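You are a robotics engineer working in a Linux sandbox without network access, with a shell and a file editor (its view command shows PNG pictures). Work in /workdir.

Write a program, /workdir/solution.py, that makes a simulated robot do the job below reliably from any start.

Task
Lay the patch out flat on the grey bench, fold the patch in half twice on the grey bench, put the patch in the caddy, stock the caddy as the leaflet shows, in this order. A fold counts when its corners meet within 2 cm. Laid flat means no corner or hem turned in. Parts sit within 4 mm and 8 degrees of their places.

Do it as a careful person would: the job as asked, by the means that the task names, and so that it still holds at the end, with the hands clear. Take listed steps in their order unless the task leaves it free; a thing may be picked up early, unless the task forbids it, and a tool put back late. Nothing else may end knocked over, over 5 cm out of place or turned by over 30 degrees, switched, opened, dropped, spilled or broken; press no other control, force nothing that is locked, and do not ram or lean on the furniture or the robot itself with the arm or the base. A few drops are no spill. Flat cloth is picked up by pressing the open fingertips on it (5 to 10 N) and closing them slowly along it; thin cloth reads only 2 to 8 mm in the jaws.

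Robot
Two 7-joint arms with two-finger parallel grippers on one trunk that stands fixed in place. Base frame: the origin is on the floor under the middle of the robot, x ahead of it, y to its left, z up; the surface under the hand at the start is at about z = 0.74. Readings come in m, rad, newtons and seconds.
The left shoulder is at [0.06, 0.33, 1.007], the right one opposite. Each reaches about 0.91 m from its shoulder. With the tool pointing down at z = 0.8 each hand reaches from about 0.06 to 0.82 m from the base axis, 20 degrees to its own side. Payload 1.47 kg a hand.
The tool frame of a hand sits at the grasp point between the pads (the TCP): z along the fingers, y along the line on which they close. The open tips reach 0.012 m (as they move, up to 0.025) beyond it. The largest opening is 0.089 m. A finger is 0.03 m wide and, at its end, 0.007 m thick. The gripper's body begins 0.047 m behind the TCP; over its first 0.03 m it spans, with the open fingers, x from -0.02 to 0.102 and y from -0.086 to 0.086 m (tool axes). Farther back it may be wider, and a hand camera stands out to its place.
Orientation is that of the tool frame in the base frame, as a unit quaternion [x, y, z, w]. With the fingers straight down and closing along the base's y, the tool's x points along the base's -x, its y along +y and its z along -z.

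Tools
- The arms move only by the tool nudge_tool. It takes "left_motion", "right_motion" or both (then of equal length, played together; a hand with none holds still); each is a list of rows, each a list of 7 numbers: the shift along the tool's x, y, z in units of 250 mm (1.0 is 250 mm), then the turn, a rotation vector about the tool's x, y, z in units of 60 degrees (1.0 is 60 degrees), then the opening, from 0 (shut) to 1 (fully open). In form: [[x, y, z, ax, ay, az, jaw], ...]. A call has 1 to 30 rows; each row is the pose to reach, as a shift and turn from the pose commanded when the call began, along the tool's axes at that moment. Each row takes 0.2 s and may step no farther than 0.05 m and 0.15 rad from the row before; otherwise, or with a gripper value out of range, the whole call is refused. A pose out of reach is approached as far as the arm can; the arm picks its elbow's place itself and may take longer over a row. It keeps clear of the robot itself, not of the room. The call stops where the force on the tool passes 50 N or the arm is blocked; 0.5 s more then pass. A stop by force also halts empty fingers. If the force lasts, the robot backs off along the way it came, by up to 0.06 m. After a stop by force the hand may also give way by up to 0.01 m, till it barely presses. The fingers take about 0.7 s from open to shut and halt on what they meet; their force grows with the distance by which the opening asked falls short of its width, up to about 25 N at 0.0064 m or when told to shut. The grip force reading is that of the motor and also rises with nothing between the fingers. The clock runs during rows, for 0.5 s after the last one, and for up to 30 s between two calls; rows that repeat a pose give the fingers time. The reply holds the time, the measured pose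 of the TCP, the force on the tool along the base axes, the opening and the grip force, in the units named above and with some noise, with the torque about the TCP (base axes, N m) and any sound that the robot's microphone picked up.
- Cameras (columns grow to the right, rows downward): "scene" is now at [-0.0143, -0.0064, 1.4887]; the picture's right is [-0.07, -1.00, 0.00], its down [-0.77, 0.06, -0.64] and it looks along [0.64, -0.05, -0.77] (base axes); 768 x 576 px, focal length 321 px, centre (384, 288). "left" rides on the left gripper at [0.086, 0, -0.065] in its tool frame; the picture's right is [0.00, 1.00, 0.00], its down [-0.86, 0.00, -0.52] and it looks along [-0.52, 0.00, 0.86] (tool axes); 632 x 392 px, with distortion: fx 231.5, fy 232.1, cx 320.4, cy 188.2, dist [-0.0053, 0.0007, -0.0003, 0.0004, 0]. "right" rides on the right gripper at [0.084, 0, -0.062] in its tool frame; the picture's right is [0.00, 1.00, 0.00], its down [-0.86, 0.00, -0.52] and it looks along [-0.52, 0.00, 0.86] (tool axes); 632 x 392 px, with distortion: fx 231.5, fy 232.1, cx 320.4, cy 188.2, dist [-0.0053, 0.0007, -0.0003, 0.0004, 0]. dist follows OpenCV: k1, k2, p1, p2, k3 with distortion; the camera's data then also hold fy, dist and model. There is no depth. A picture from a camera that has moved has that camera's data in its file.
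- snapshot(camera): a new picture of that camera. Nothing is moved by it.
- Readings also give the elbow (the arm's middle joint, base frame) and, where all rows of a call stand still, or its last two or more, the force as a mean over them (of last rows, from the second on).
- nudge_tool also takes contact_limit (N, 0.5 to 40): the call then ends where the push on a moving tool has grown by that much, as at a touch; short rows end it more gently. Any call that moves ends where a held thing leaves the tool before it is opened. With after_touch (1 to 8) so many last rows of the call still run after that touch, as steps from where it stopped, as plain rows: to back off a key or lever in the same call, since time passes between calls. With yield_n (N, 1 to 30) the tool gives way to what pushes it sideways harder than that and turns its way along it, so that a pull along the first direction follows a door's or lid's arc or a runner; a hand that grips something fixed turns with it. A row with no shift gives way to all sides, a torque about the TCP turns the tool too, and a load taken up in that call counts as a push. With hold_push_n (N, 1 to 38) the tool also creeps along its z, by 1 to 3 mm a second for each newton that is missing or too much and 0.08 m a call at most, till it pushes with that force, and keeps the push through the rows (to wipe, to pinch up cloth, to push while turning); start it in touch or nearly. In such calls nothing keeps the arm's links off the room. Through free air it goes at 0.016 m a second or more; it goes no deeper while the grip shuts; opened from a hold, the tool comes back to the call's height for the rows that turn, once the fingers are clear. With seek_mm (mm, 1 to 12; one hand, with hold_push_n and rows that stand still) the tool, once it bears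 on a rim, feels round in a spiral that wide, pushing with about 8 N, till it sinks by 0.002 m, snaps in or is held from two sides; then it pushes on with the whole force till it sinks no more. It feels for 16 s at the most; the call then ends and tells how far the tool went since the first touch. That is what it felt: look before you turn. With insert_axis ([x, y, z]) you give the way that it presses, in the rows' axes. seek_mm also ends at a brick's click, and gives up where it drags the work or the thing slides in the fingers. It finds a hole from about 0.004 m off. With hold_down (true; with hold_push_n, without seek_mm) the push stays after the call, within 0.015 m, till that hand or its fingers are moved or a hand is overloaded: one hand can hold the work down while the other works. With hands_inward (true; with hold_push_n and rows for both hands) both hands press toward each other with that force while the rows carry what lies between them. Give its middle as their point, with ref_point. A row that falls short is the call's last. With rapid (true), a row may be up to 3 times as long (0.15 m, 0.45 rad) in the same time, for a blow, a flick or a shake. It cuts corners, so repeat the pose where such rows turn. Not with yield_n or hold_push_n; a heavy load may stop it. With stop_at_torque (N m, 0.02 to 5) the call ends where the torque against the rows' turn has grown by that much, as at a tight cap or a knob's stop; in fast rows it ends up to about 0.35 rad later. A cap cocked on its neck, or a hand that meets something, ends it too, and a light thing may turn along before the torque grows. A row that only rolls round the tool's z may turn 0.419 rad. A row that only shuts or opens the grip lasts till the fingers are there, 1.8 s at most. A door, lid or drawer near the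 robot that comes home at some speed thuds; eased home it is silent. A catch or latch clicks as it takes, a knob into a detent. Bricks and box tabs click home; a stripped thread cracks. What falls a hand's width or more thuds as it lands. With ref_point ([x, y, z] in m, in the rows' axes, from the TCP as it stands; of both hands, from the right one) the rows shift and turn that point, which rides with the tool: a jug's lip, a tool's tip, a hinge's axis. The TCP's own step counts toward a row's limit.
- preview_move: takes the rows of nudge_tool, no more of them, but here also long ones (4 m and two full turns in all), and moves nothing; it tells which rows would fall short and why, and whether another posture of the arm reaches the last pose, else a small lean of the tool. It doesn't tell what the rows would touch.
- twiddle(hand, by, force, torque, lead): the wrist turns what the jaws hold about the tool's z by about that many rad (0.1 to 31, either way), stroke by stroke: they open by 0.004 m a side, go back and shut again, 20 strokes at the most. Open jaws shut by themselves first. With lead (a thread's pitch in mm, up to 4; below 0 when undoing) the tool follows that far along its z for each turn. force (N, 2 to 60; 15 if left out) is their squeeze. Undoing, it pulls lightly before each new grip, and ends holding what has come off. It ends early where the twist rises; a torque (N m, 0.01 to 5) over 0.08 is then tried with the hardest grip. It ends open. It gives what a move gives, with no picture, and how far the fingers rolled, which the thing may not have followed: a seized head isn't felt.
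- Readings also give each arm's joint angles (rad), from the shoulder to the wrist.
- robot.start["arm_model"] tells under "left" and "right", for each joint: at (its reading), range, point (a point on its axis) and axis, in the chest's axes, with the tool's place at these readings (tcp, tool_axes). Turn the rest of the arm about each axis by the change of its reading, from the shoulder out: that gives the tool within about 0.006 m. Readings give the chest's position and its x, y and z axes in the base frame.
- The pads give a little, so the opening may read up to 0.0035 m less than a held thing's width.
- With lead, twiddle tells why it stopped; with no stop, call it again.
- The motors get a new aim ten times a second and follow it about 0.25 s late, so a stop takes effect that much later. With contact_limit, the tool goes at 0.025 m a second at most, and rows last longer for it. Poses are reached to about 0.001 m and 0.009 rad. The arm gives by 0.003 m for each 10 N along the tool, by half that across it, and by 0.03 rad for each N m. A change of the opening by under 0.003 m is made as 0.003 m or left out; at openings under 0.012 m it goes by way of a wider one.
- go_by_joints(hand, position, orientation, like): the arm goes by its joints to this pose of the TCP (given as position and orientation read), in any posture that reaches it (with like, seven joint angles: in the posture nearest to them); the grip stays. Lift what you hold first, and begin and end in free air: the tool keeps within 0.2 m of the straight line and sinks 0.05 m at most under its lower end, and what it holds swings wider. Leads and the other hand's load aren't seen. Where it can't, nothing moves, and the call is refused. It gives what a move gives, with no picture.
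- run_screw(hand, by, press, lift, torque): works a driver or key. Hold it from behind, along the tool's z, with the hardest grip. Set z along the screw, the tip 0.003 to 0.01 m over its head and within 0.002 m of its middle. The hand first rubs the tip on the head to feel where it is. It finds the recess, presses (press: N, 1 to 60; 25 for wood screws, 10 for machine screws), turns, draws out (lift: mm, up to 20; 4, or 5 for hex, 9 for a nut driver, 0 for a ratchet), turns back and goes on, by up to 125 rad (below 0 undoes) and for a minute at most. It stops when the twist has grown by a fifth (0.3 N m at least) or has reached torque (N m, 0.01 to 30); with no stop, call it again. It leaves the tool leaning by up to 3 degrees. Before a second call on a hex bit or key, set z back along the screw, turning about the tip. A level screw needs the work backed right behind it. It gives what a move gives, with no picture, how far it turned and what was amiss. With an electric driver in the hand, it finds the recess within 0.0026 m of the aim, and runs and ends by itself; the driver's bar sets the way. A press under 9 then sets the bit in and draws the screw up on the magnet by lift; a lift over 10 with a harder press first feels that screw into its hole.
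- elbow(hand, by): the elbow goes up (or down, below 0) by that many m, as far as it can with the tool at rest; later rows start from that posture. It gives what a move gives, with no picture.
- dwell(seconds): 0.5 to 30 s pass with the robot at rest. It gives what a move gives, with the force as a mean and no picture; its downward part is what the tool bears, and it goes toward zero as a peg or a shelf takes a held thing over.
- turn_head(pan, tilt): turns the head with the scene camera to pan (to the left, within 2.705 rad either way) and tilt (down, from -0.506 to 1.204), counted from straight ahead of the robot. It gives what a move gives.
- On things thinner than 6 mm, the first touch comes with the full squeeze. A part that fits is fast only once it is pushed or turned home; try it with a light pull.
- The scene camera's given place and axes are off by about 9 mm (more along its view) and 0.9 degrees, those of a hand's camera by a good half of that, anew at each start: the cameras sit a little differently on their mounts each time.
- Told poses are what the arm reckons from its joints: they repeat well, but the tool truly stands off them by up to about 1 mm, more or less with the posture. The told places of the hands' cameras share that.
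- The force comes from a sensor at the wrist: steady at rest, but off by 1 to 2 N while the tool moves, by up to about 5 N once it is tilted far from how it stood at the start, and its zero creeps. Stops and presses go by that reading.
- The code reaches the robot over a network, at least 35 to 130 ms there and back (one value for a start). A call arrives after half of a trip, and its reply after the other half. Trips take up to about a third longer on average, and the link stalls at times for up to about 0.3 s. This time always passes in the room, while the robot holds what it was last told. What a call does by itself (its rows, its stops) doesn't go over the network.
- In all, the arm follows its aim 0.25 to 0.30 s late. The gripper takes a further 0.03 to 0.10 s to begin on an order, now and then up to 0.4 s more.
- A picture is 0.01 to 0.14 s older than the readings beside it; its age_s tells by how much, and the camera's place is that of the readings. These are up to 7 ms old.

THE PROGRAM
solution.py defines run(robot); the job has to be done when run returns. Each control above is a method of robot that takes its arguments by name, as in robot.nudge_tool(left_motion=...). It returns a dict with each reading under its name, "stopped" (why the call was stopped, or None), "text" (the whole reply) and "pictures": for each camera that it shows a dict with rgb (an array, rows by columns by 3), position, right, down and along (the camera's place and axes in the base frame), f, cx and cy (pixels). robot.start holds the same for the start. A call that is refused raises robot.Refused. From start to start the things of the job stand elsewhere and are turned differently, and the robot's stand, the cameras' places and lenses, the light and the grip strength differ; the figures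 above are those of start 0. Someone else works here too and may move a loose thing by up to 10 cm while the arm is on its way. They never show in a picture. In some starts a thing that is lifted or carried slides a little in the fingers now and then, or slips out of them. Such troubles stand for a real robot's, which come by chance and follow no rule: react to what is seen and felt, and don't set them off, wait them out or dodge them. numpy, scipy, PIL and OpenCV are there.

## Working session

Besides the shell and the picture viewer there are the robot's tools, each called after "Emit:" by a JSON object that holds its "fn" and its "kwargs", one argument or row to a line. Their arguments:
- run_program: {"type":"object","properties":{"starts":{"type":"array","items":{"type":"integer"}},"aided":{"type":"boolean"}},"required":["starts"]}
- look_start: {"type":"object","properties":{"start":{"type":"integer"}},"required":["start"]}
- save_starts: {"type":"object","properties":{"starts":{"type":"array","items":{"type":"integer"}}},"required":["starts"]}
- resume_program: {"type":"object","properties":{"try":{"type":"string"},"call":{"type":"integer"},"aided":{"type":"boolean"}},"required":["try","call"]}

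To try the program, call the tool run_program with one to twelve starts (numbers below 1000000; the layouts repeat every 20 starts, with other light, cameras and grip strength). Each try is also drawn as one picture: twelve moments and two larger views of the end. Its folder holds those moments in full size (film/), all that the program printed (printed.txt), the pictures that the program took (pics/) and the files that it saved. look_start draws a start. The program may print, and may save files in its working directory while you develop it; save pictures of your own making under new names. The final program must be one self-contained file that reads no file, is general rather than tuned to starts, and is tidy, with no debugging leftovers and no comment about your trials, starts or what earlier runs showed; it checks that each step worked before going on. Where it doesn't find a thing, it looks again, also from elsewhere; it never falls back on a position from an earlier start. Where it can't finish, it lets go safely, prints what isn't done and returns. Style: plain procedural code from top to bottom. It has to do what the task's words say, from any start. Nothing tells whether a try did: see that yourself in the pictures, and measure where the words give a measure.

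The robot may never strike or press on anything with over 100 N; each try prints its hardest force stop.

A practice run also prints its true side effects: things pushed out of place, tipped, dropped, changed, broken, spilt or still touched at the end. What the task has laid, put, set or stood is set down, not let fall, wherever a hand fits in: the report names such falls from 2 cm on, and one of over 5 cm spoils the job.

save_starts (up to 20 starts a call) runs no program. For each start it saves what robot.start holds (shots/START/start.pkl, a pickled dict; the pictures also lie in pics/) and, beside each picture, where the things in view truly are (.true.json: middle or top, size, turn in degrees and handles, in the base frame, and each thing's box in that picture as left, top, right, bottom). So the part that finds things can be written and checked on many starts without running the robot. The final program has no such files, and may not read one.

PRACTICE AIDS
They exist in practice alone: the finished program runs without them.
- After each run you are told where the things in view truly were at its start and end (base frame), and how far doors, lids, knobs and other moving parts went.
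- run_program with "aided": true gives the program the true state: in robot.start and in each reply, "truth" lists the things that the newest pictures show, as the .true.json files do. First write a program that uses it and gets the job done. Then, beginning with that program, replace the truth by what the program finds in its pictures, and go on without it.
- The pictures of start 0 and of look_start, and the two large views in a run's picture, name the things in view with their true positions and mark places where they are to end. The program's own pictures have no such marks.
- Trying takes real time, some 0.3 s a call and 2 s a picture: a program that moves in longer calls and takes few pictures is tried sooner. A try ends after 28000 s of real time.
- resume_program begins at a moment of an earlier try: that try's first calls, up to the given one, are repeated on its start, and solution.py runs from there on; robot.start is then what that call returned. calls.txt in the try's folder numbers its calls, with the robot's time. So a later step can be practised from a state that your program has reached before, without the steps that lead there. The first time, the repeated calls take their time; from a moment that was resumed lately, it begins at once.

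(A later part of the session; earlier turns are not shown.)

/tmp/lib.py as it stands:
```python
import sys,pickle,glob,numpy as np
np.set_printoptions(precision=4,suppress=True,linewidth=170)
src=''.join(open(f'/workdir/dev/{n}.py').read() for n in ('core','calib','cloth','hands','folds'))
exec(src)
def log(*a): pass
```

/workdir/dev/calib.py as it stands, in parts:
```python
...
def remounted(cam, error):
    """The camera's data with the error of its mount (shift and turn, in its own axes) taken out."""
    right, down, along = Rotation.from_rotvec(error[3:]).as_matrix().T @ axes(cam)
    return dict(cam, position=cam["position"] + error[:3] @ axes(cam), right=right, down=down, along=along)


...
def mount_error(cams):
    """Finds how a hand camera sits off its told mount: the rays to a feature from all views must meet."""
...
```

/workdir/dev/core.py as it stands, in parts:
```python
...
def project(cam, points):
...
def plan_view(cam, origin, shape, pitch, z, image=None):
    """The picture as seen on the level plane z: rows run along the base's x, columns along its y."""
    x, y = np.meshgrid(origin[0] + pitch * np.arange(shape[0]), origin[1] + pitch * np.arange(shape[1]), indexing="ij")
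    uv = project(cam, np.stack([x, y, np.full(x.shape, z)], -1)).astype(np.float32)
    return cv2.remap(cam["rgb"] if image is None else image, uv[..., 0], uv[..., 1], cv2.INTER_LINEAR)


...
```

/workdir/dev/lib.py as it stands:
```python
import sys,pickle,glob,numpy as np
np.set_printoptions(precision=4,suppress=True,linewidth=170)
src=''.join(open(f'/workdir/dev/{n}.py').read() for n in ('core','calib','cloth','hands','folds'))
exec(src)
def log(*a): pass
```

View /tmp/m.png

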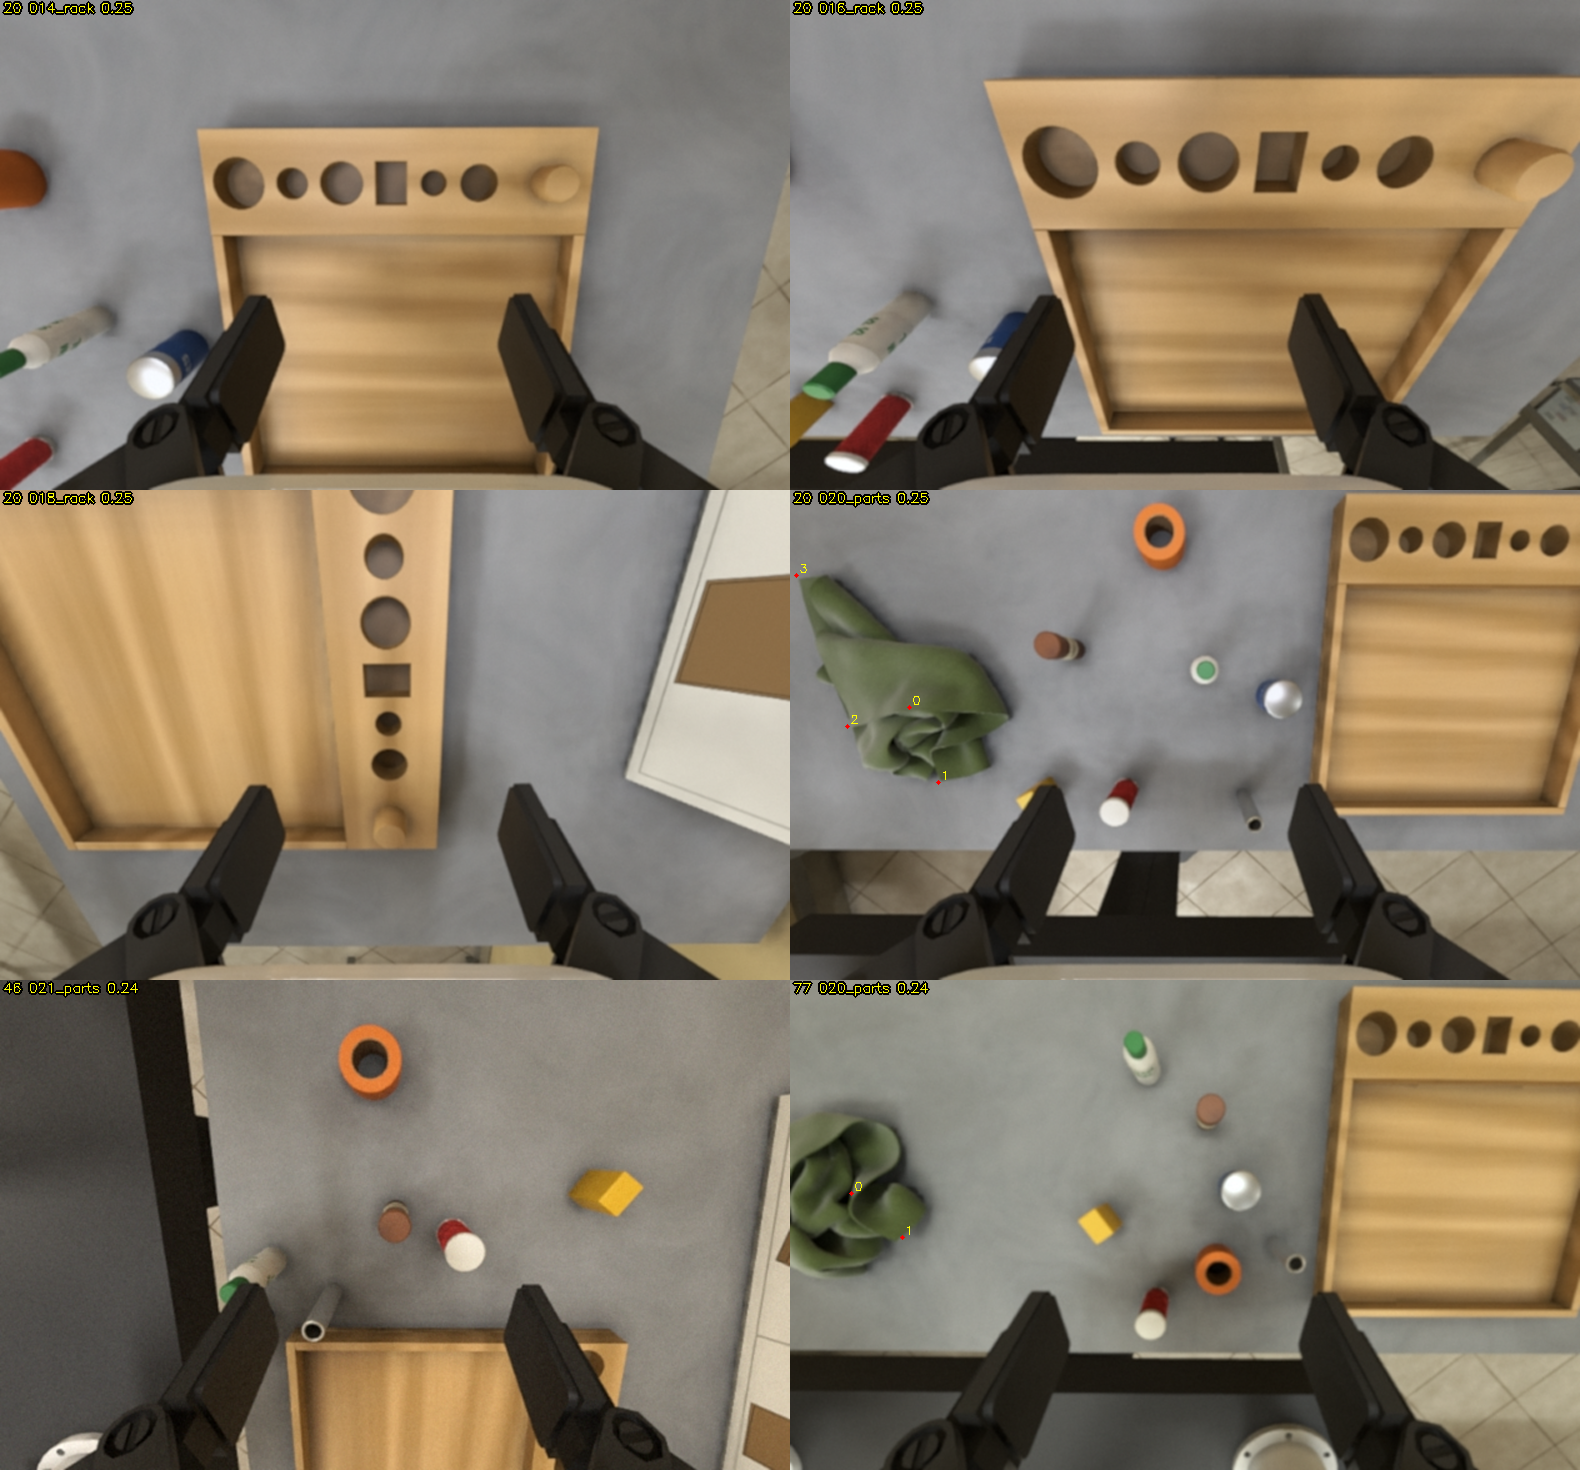

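```bash
cd /workdir; cat > dev/rack.py <<'EOF'
exec(open('/workdir/dev/lib.py').read())
def load(p): return [pickle.load(open(f,'rb')) for f in sorted(glob.glob(p))]
for s in (20,46,77):
    cal=load(f'/workdir/runs/007_start{s}/k*calR.pkl'); rack=load(f'/workdir/runs/007_start{s}/k*rack.pkl')
    e=mount_error([d['cam'] for d in cal]); print(s,e*1000)
    c=[t for d in cal for t in d['truth'] if t['name']=='caddy' and 'centre' in t][0]['centre']
    org=np.array([c[0]+.07,c[1]-.15]); P=.00025
    rows=[]
    for z in (.756,.759,.762,.765):
        cs=[]
        for k in (0,2,3):
            cam=remounted(rack[k]['cam'],e); im=plan_view(cam,org,(400,1200),P,z)
            r=cv2.GaussianBlur(im[...,0].astype(np.float32),(0,0),2); wood=np.median(r[80:120,150:1000])
            m=r<.8*wood; lab,n=ndimage.label(m); out=[]
            for i,sl in enumerate(ndimage.find_objects(lab)):
                h,w=sl[0].stop-sl[0].start,sl[1].stop-sl[1].start
                if 50<h<170 and 50<w<170 and abs((sl[0].start+sl[0].stop)/2-190)<40: out.append([org[0]+P*(sl[0].start+sl[0].stop-1)/2-c[0],org[1]+P*(sl[1].start+sl[1].stop-1)/2-c[1],h*P,w*P])
            out=np.array(sorted(out,key=lambda o:-o[1]))[:6]; cs.append(out)
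            if z==.762 and s==20: rows.append(im)
        n=min(map(len,cs)); print(z,[np.round(1000*o[:n,:2].mean(0),1) for o in cs])
        if z==.762: print(np.round(1000*np.mean([o[:n] for o in cs],0),1).T)
    if rows: cv2.imwrite('/tmp/m.png',np.vstack(rows)[...,::-1])
EOF
python3 dev/rack.py
```

```text
20 [  4.6156  -0.6563  -4.5444 -11.1139  -1.385    7.2514]
0.756 [array([112.9,  23.6]), array([110.7,  21.7]), array([110.7,  26.6])]
0.759 [array([113. ,  23.2]), array([111.7,  22.2]), array([111.7,  24.9])]
0.762 [array([113.1,  22.8]), array([112.7,  22.7]), array([112.7,  23.2])]
[[113.  113.  112.9 112.7 112.7 112.7]
 [108.9  71.7  37.5   3.2 -26.2 -57.6]
 [ 36.7  22.3  30.3  30.4  18.2  26.4]
 [ 35.9  22.3  30.3  22.8  18.9  27.6]]
0.765 [array([113.1,  22.4]), array([113.7,  23.2]), array([113.7,  21.5])]
46 [ 4.5671 -1.2714  0.5448  0.9916 -2.9211 -2.5994]
0.756 [array([113.8,  41.5]), array([111. ,  38.9]), array([111.2,  10.1])]
0.759 [array([113.8,  40.8]), array([112. ,  39.1]), array([112.2,   8.6])]
0.762 [array([113.9,  40.1]), array([113. ,  39.2]), array([113.2,   7.2])]
[[113.5 113.5 113.4 113.2 113.2]
 [ 98.   61.4  26.9  -5.9 -36.2]
 [ 32.1  25.2  30.7  26.7  21.2]
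 [ 31.7  25.2  28.   21.6  21.8]]
0.765 [array([114. ,  39.4]), array([113.9,  39.4]), array([114.1,   5.8])]
77 [ 2.6832 -2.5368  2.3841  5.3557  2.229  -0.358 ]
0.756 [array([113.4,  40.9]), array([110.4,  38.5]), array([110.6,   9.4])]
0.759 [array([113.4,  40.2]), array([111.5,  38.7]), array([111.6,   8.1])]
0.762 [array([113.5,  39.6]), array([112.5,  38.9]), array([112.6,   6.7])]
[[113.  113.  112.9 112.7 112.7]
 [ 98.   61.2  26.4  -6.5 -37. ]
 [ 32.2  25.2  30.7  26.8  21.2]
 [ 31.8  25.1  28.1  21.5  22.1]]
0.765 [array([113.7,  39. ]), array([113.5,  39.1]), array([113.6,   5.3])]
```

View /tmp/m.png

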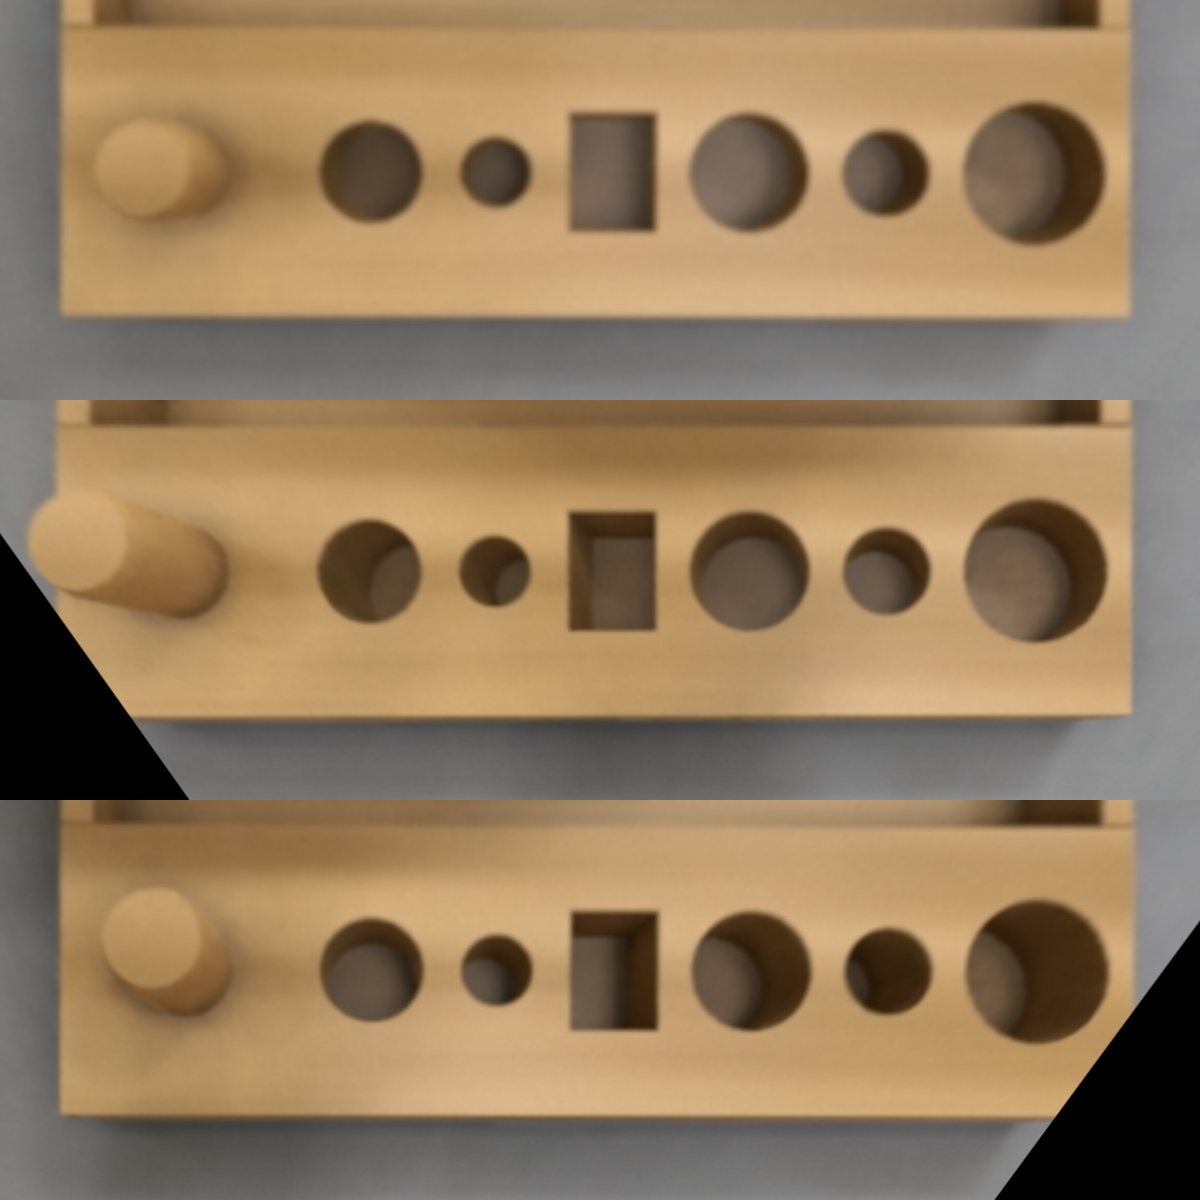

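```bash
cd /workdir; cat > dev/data.py <<'EOF'
exec(open('/workdir/dev/lib.py').read())
import os
def load(p): return [pickle.load(open(f,'rb')) for f in sorted(glob.glob(p))]
NAMES=['eyelet tin','needle case','twine spool','beeswax block','pole splint','seam sealer bottle','patch tape roll']
def dataset():
    if os.path.exists('/tmp/ds.pkl'): return pickle.load(open('/tmp/ds.pkl','rb'))
    out={}
    for d in sorted(glob.glob('/workdir/runs/046_*')+glob.glob('/workdir/runs/007_*')+[f'/workdir/runs/040_start{s}' for s in (7,8,9,10,12,15,17,18) if os.path.exists(f'/workdir/runs/040_start{s}')]):
        L,R,X=load(d+'/k*calL.pkl'),load(d+'/k*calR.pkl'),load(d+'/k*rack.pkl')+load(d+'/k*parts.pkl')
        eL,eR=mount_error([v['cam'] for v in L]),mount_error([v['cam'] for v in R])
        T={}
        for v in L+R:
            for t in v['truth']: T[t['name']+('' if 'centre' in t else ' top')]=t
        out[os.path.basename(d)]=dict(L=[remounted(v['cam'],eL) for v in L],R=[remounted(v['cam'],eR) for v in R],X=[remounted(v['cam'],eR) for v in X],T=T,eL=eL,eR=eR)
    pickle.dump(out,open('/tmp/ds.pkl','wb')); return out
EOF
cat > /tmp/t.py <<'EOF'
exec(open('/workdir/dev/data.py').read())
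D=dataset(); print(list(D))
rows=[]
for n in NAMES:
    c=[]
    for k,d in D.items():
        t=d['T'][n]; p=np.array(t['centre'])
        for cam in d['X']+d['R']:
            uv=project(cam,p); v=p-cam['position']; dist=np.linalg.norm(v); ob=np.degrees(np.arccos(-v[2]/dist))
            if 60<uv[0]<570 and 40<uv[1]<215 and ob>35: c.append((dist,cam,p))
    c.sort(key=lambda a:a[0]); col=[]
    for dist,cam,p in c[:2]:
        h=(p-cam['position'])[:2]; h/=np.linalg.norm(h); a=np.array([h[1],-h[0],0])
        u,w=np.meshgrid(np.linspace(-.03,.03,200),np.linspace(.095,-.025,400))
        P=np.array([*p[:2],.74])+u[...,None]*a+w[...,None]*[0,0,1]
        uv=project(cam,P).astype(np.float32); im=cv2.remap(cam['rgb'],uv[...,0],uv[...,1],cv2.INTER_CUBIC)
        for z in range(0,80,10): cv2.line(im,(0,int((95-z)/.3)),(12,int((95-z)/.3)),(255,255,0),1)
        col.append(im)
    rows.append(np.vstack(col))
cv2.imwrite('/tmp/m.png',np.hstack(rows)[...,::-1])
EOF
time python3 /tmp/t.py
```

```text
['007_start20', '007_start23', '007_start46', '007_start51', '007_start77', '007_start93', '040_start10', '040_start17', '040_start9', '046_start0', '046_start1', '046_start11', '046_start13', '046_start14', '046_start16', '046_start19', '046_start2', '046_start3', '046_start4', '046_start5', '046_start6']Traceback (most recent call last):
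  File "/tmp/t.py", line 19, in <module>
    rows.append(np.vstack(col))
                ~~~~~~~~~^^^^^
    return _nx.concatenate(arrs, 0, dtype=dtype, casting=casting)
           ~~~~~~~~~~~~~~~^^^^^^^^^^^^^^^^^^^^^^^^^^^^^^^^^^^^^^^
ValueError: need at least one array to concatenate

real	0m19.836s
user	0m30.521s
sys	0m2.201s
```

View /tmp/m.png

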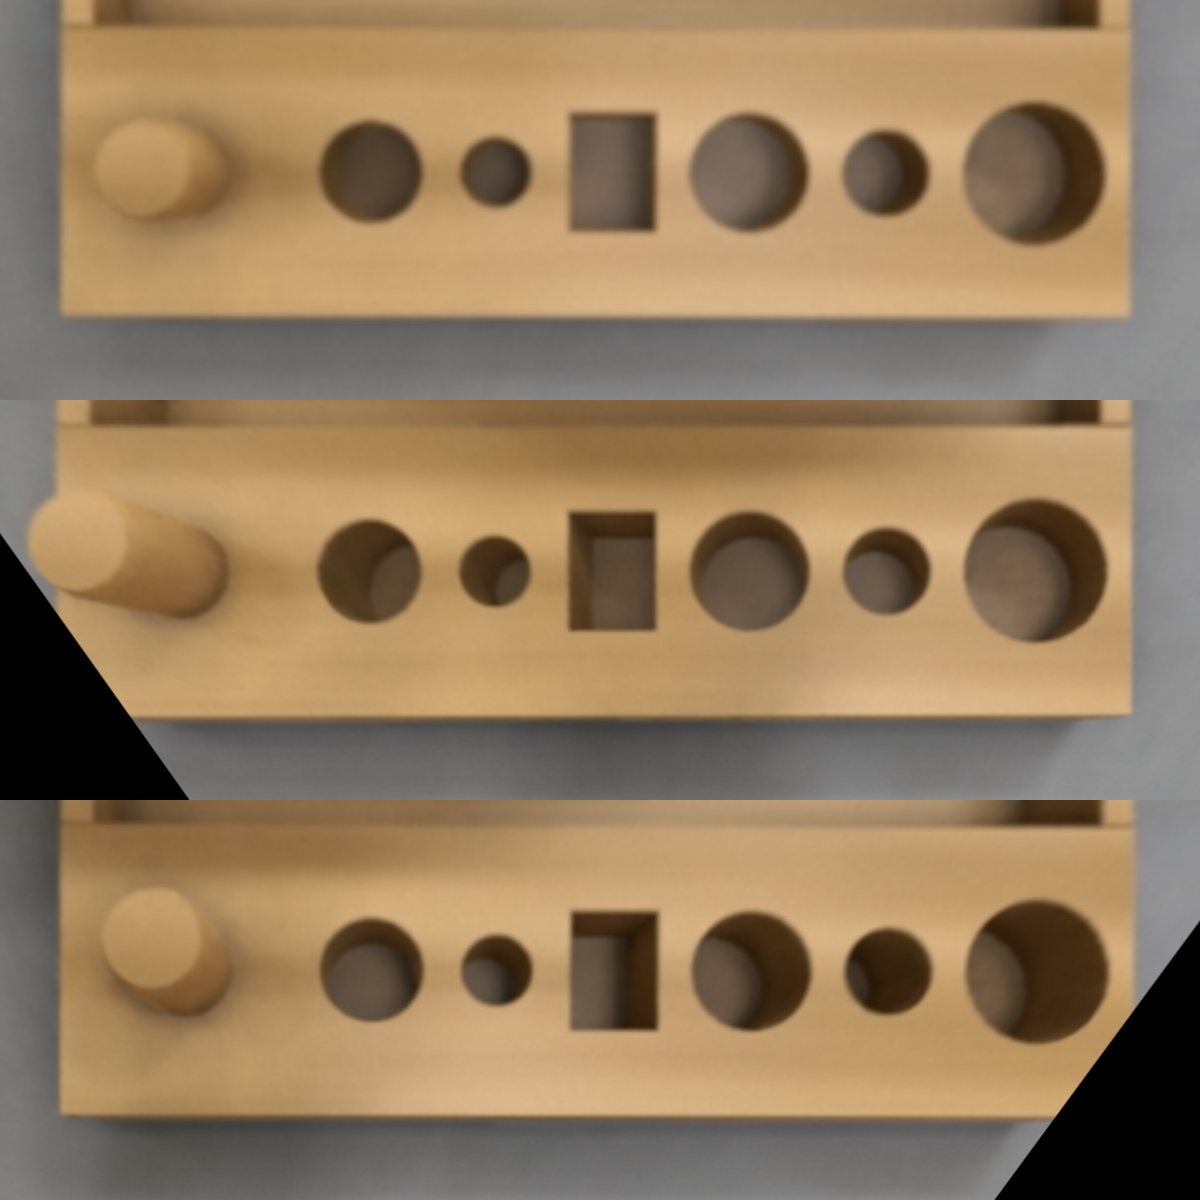

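```bash
cd /workdir; ls; ls dev; wc -l dev/*.py; cat dev/mk.sh; cat dev/core.py
```

```text
dev
pics
runs
shots
solution.py
start0
base0.py
cal007.pkl
calib.py
cloth.py
cloth_old.py
core.py
corners.py
data.py
dbg.py
exp1.py
exp10.py
exp11.py
exp12.py
exp13.py
exp14.py
exp15.py
exp16.py
exp17.py
exp18.py
exp19.py
exp2.py
exp20.py
exp21.py
exp22.py
exp23.py
exp24.py
exp25.py
exp3.py
exp4.py
exp5.py
exp6.py
exp7.py
exp8.py
exp9.py
folds.py
folds_038.py
folds_039.py
folds_040.py
folds_041.py
folds_042.py
folds_046.py
g.sh
hands.py
hands_030.py
ik.py
kin.py
km.py
last.py
lib.py
mk.sh
mont.py
rack.py
s.sh
seq.py
show.sh
t_cal.py
t_edge.py
wipe_old.py
    47 dev/base0.py
    74 dev/calib.py
   118 dev/cloth.py
   246 dev/cloth_old.py
   179 dev/core.py
    16 dev/corners.py
    15 dev/data.py
    44 dev/dbg.py
    79 dev/exp1.py
    21 dev/exp10.py
    23 dev/exp11.py
    37 dev/exp12.py
    30 dev/exp13.py
    33 dev/exp14.py
    37 dev/exp15.py
    39 dev/exp16.py
    11 dev/exp17.py
    37 dev/exp18.py
    18 dev/exp19.py
    26 dev/exp2.py
    24 dev/exp20.py
    12 dev/exp21.py
    15 dev/exp22.py
    25 dev/exp23.py
    42 dev/exp24.py
    13 dev/exp25.py
    21 dev/exp3.py
    19 dev/exp4.py
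    26 dev/exp5.py
    33 dev/exp6.py
    35 dev/exp7.py
    31 dev/exp8.py
    34 dev/exp9.py
   173 dev/folds.py
   128 dev/folds_038.py
   131 dev/folds_039.py
   124 dev/folds_040.py
   139 dev/folds_041.py
   131 dev/folds_042.py
   180 dev/folds_046.py
   317 dev/hands.py
   369 dev/hands_030.py
    20 dev/ik.py
    18 dev/kin.py
    24 dev/km.py
     7 dev/last.py
     5 dev/lib.py
    15 dev/mont.py
    22 dev/rack.py
     9 dev/seq.py
    25 dev/t_cal.py
     5 dev/t_edge.py
    13 dev/wipe_old.py
  3315 total
#!/bin/bash
cd /workdir; cat dev/core.py dev/calib.py dev/cloth.py dev/hands.py dev/folds.py dev/dbg.py dev/$1.py > solution.py; echo "$2" >> solution.py
import numpy as np
import cv2
from scipy import ndimage, optimize, sparse
from scipy.spatial.transform import Rotation

SHOULDER = {"left": np.array([0.06, 0.33]), "right": np.array([0.06, -0.33])}
JAW_MAX = 0.0887
SHOULDER_Z = 1.007
state = {"reading": None, "pose": {}, "bench_z": 0.74, "obstacles": [], "mount": {"left": np.zeros(6), "right": np.zeros(6), "scene": np.zeros(6)}}


def unit(degrees):
    return np.array([np.cos(np.radians(degrees)), np.sin(np.radians(degrees))])


def bearing(v):
    return np.degrees(np.arctan2(v[1], v[0]))


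def wrap(degrees, period=360.0):
    return (degrees + period / 2) % period - period / 2


def pose(xy, z, heading, jaw, lean=(0.0, 0.0)):
    """A hand's pose: TCP, heading of the camera side, lean of the fingers (degrees), opening (m)."""
    return np.array([xy[0], xy[1], z, heading, lean[0], lean[1], jaw], float)


def rotation(p):
    tip = Rotation.from_rotvec([p[5], -p[4], 0.0], degrees=True)
    return tip * Rotation.from_euler("xz", [180.0, p[3]], degrees=True)


def azimuth(hand, xy):
    return bearing(np.asarray(xy[:2]) - SHOULDER[hand])


def measured(hand):
    """The pose that the hand reads, with the opening that it was last told."""
    reading, told = state["reading"], state["pose"][hand]
    turn = Rotation.from_quat(reading[hand + "_orientation"])
    z = turn.apply([0, 0, 1.0])
    lean = np.degrees(np.arccos(np.clip(-z[2], -1, 1))) * z[:2] / max(np.hypot(z[0], z[1]), 1e-9)
    x = (Rotation.from_rotvec([-lean[1], lean[0], 0.0], degrees=True) * turn).apply([1.0, 0, 0])
    return np.array([*reading[hand + "_position"], told[3] + wrap(bearing(x) - told[3]), *lean, told[6]])


def changed(p, **new):
    q = p.copy()
    places = {"xy": slice(0, 2), "z": 2, "heading": 3, "lean": slice(4, 6), "jaw": 6}
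    for name, value in new.items():
        q[places[name]] = value
    return q


def rows_for(hand, poses):
    here = measured(hand)
    back = rotation(here).inv()
    return [[*(back.apply(p[:3] - here[:3]) / 0.25), *((back * rotation(p)).as_rotvec(degrees=True) / 60),
             float(np.clip(p[6] / JAW_MAX, 0, 1))] for p in poses]


def move(robot, paths, step=0.045, turn=0.135, **options):
    """Takes one hand or both through their lists of poses. True if they got there."""
    paths = {hand: [measured(hand)] + list(path) for hand, path in paths.items()}
    fine = {hand: [] for hand in paths}
    for k in range(1, len(next(iter(paths.values())))):
        count = 1
        for path in paths.values():
            d = path[k] - path[k - 1]
            angle = np.radians(np.hypot(d[4], d[5]) + abs(d[3]))
            count = max(count, int(np.ceil(max(np.linalg.norm(d[:3]) / step, angle / turn))))
        for hand, path in paths.items():
            fine[hand] += [path[k - 1] + (path[k] - path[k - 1]) * (i + 1) / count for i in range(count)]
    total = len(next(iter(fine.values())))
    for first in range(0, total, 30):
        rows = {hand + "_motion": rows_for(hand, poses[first:first + 30]) for hand, poses in fine.items()}
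        state["reading"] = robot.nudge_tool(**rows, **options)
        for hand, poses in fine.items():
            state["pose"][hand] = poses[first:first + 30][-1]
        trace(paths)
        if state["reading"]["stopped"] or "out of reach" in state["reading"]["text"]:
            return False
    return True


def tips_beyond_tcp(jaw):
    return np.sqrt(0.0547 ** 2 - (jaw / 2 - 0.0085) ** 2) - 0.0295


def easy_joints(hand, p):
    """Joint angles near to those that hold a pose with the elbow up and the wrist's turn in mid range."""
    sign, az = -1 if hand == "left" else 1, azimuth(hand, p)
    return [sign * float(np.radians(az)), -0.1, 0.0, 1.95, 0.0, 1.3, -sign * float(np.radians(p[3] - az))]


def settle_posture(robot, hand, p):
    """Goes by the joints to a pose, in the easy posture."""
    try:
        state["reading"] = robot.go_by_joints(hand=hand, position=p[:3].tolist(), orientation=rotation(p).as_quat().tolist(),
                                              like=easy_joints(hand, p))
        state["pose"][hand] = changed(p, jaw=state["pose"][hand][6])
        trace([hand])
    except robot.Refused:
        log('REFUSED', hand)  #D
        move(robot, {hand: [p]})


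def tidy_posture(robot, hand):
    """Brings the elbow back up where it has swung far to a side."""
    p, joints = state["pose"][hand], state["reading"][hand + "_joint angles"]
    if abs(joints[0] - easy_joints(hand, p)[0]) > 0.6 or abs(joints[2]) > 0.6:
        settle_posture(robot, hand, p)


def project(cam, points):
    d = np.asarray(points, float) - cam["position"]
    depth = np.maximum(d @ cam["along"], 1e-3)
    x, y = d @ cam["right"] / depth, d @ cam["down"] / depth
    if "dist" in cam:
        k1, k2, p1, p2, _ = cam["dist"]
        r2 = np.minimum(x * x + y * y, 4.0)
        gain = 1 + k1 * r2 + k2 * r2 * r2
        x, y = (x * gain + 2 * p1 * x * y + p2 * (r2 + 2 * x * x), y * gain + 2 * p2 * x * y + p1 * (r2 + 2 * y * y))
    return np.stack([cam["cx"] + cam["f"] * x, cam["cy"] + cam.get("fy", cam["f"]) * y], -1)


def plan_view(cam, origin, shape, pitch, z, image=None):
    """The picture as seen on the level plane z: rows run along the base's x, columns along its y."""
    x, y = np.meshgrid(origin[0] + pitch * np.arange(shape[0]), origin[1] + pitch * np.arange(shape[1]), indexing="ij")
    uv = project(cam, np.stack([x, y, np.full(x.shape, z)], -1)).astype(np.float32)
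    return cv2.remap(cam["rgb"] if image is None else image, uv[..., 0], uv[..., 1], cv2.INTER_LINEAR)


def snapshot(robot, camera):
    reply = robot.snapshot(camera=camera)
    state["truth"] = reply.get("truth")
    return remounted(reply["pictures"][camera], state["mount"][camera])


def wrist_span(hand, p):
    """How far the wrist stands from the shoulder at this pose."""
    z = rotation(p).apply([0, 0, 1.0])
    v = p[:3] - 0.247 * z - [*SHOULDER[hand], SHOULDER_Z]
    return np.hypot(v @ z, np.linalg.norm(np.cross(v, z)) - 0.076)


def brushes_parts(p):
    """Whether the gripper's body would touch the top of a part that stands on the bench."""
    for place, radius, top in state["obstacles"]:
        x, y, z = rotation(p).inv().apply([*place, state["bench_z"] + top] - p[:3])
        if -0.03 - radius < x < 0.11 + radius and abs(y) < 0.09 + radius and z < -0.04:
            return True
    return False


def tips_at(hand, xy, height, heading, jaw, lean=(0.0, 0.0), level=False):
    """The pose with the fingertips over xy, so high above the bench. The hand leans as far as its reach and the parts
    ask; with level, only in the way that keeps both tips equally high."""
    out, best = unit(heading if level else azimuth(hand, xy)), None
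    most = 16 if height < 0.1 else 36
    for extra in sorted(range(-60, 62, 2), key=abs):
        p = pose(xy, state["bench_z"] + height, heading, jaw, np.asarray(lean) + extra * out)
        x, y, z = rotation(p).as_matrix().T
        p[:3] -= tips_beyond_tcp(jaw) * z
        p[2] += 0.015 * abs(x[2]) + (jaw / 2 + 0.007) * abs(y[2])
        cramped = 0.27 - np.linalg.norm((p[:3] - 0.247 * z)[:2] - SHOULDER[hand])
        fault = 10 * max(wrist_span(hand, p) - 0.632, 0) + max(cramped, 0) + 0.05 * brushes_parts(p) + (-x[2] > np.sin(np.radians(most)))
        if best is None or fault < best[0] - 0.002:
            best = fault, p
        if fault == 0:
            break
    return best[1]


def look(robot, hand, p):
    """Takes the hand to a pose, lets it come to rest and takes a picture."""
    move(robot, {hand: [p, p, p]})
    return snapshot(robot, hand)
```

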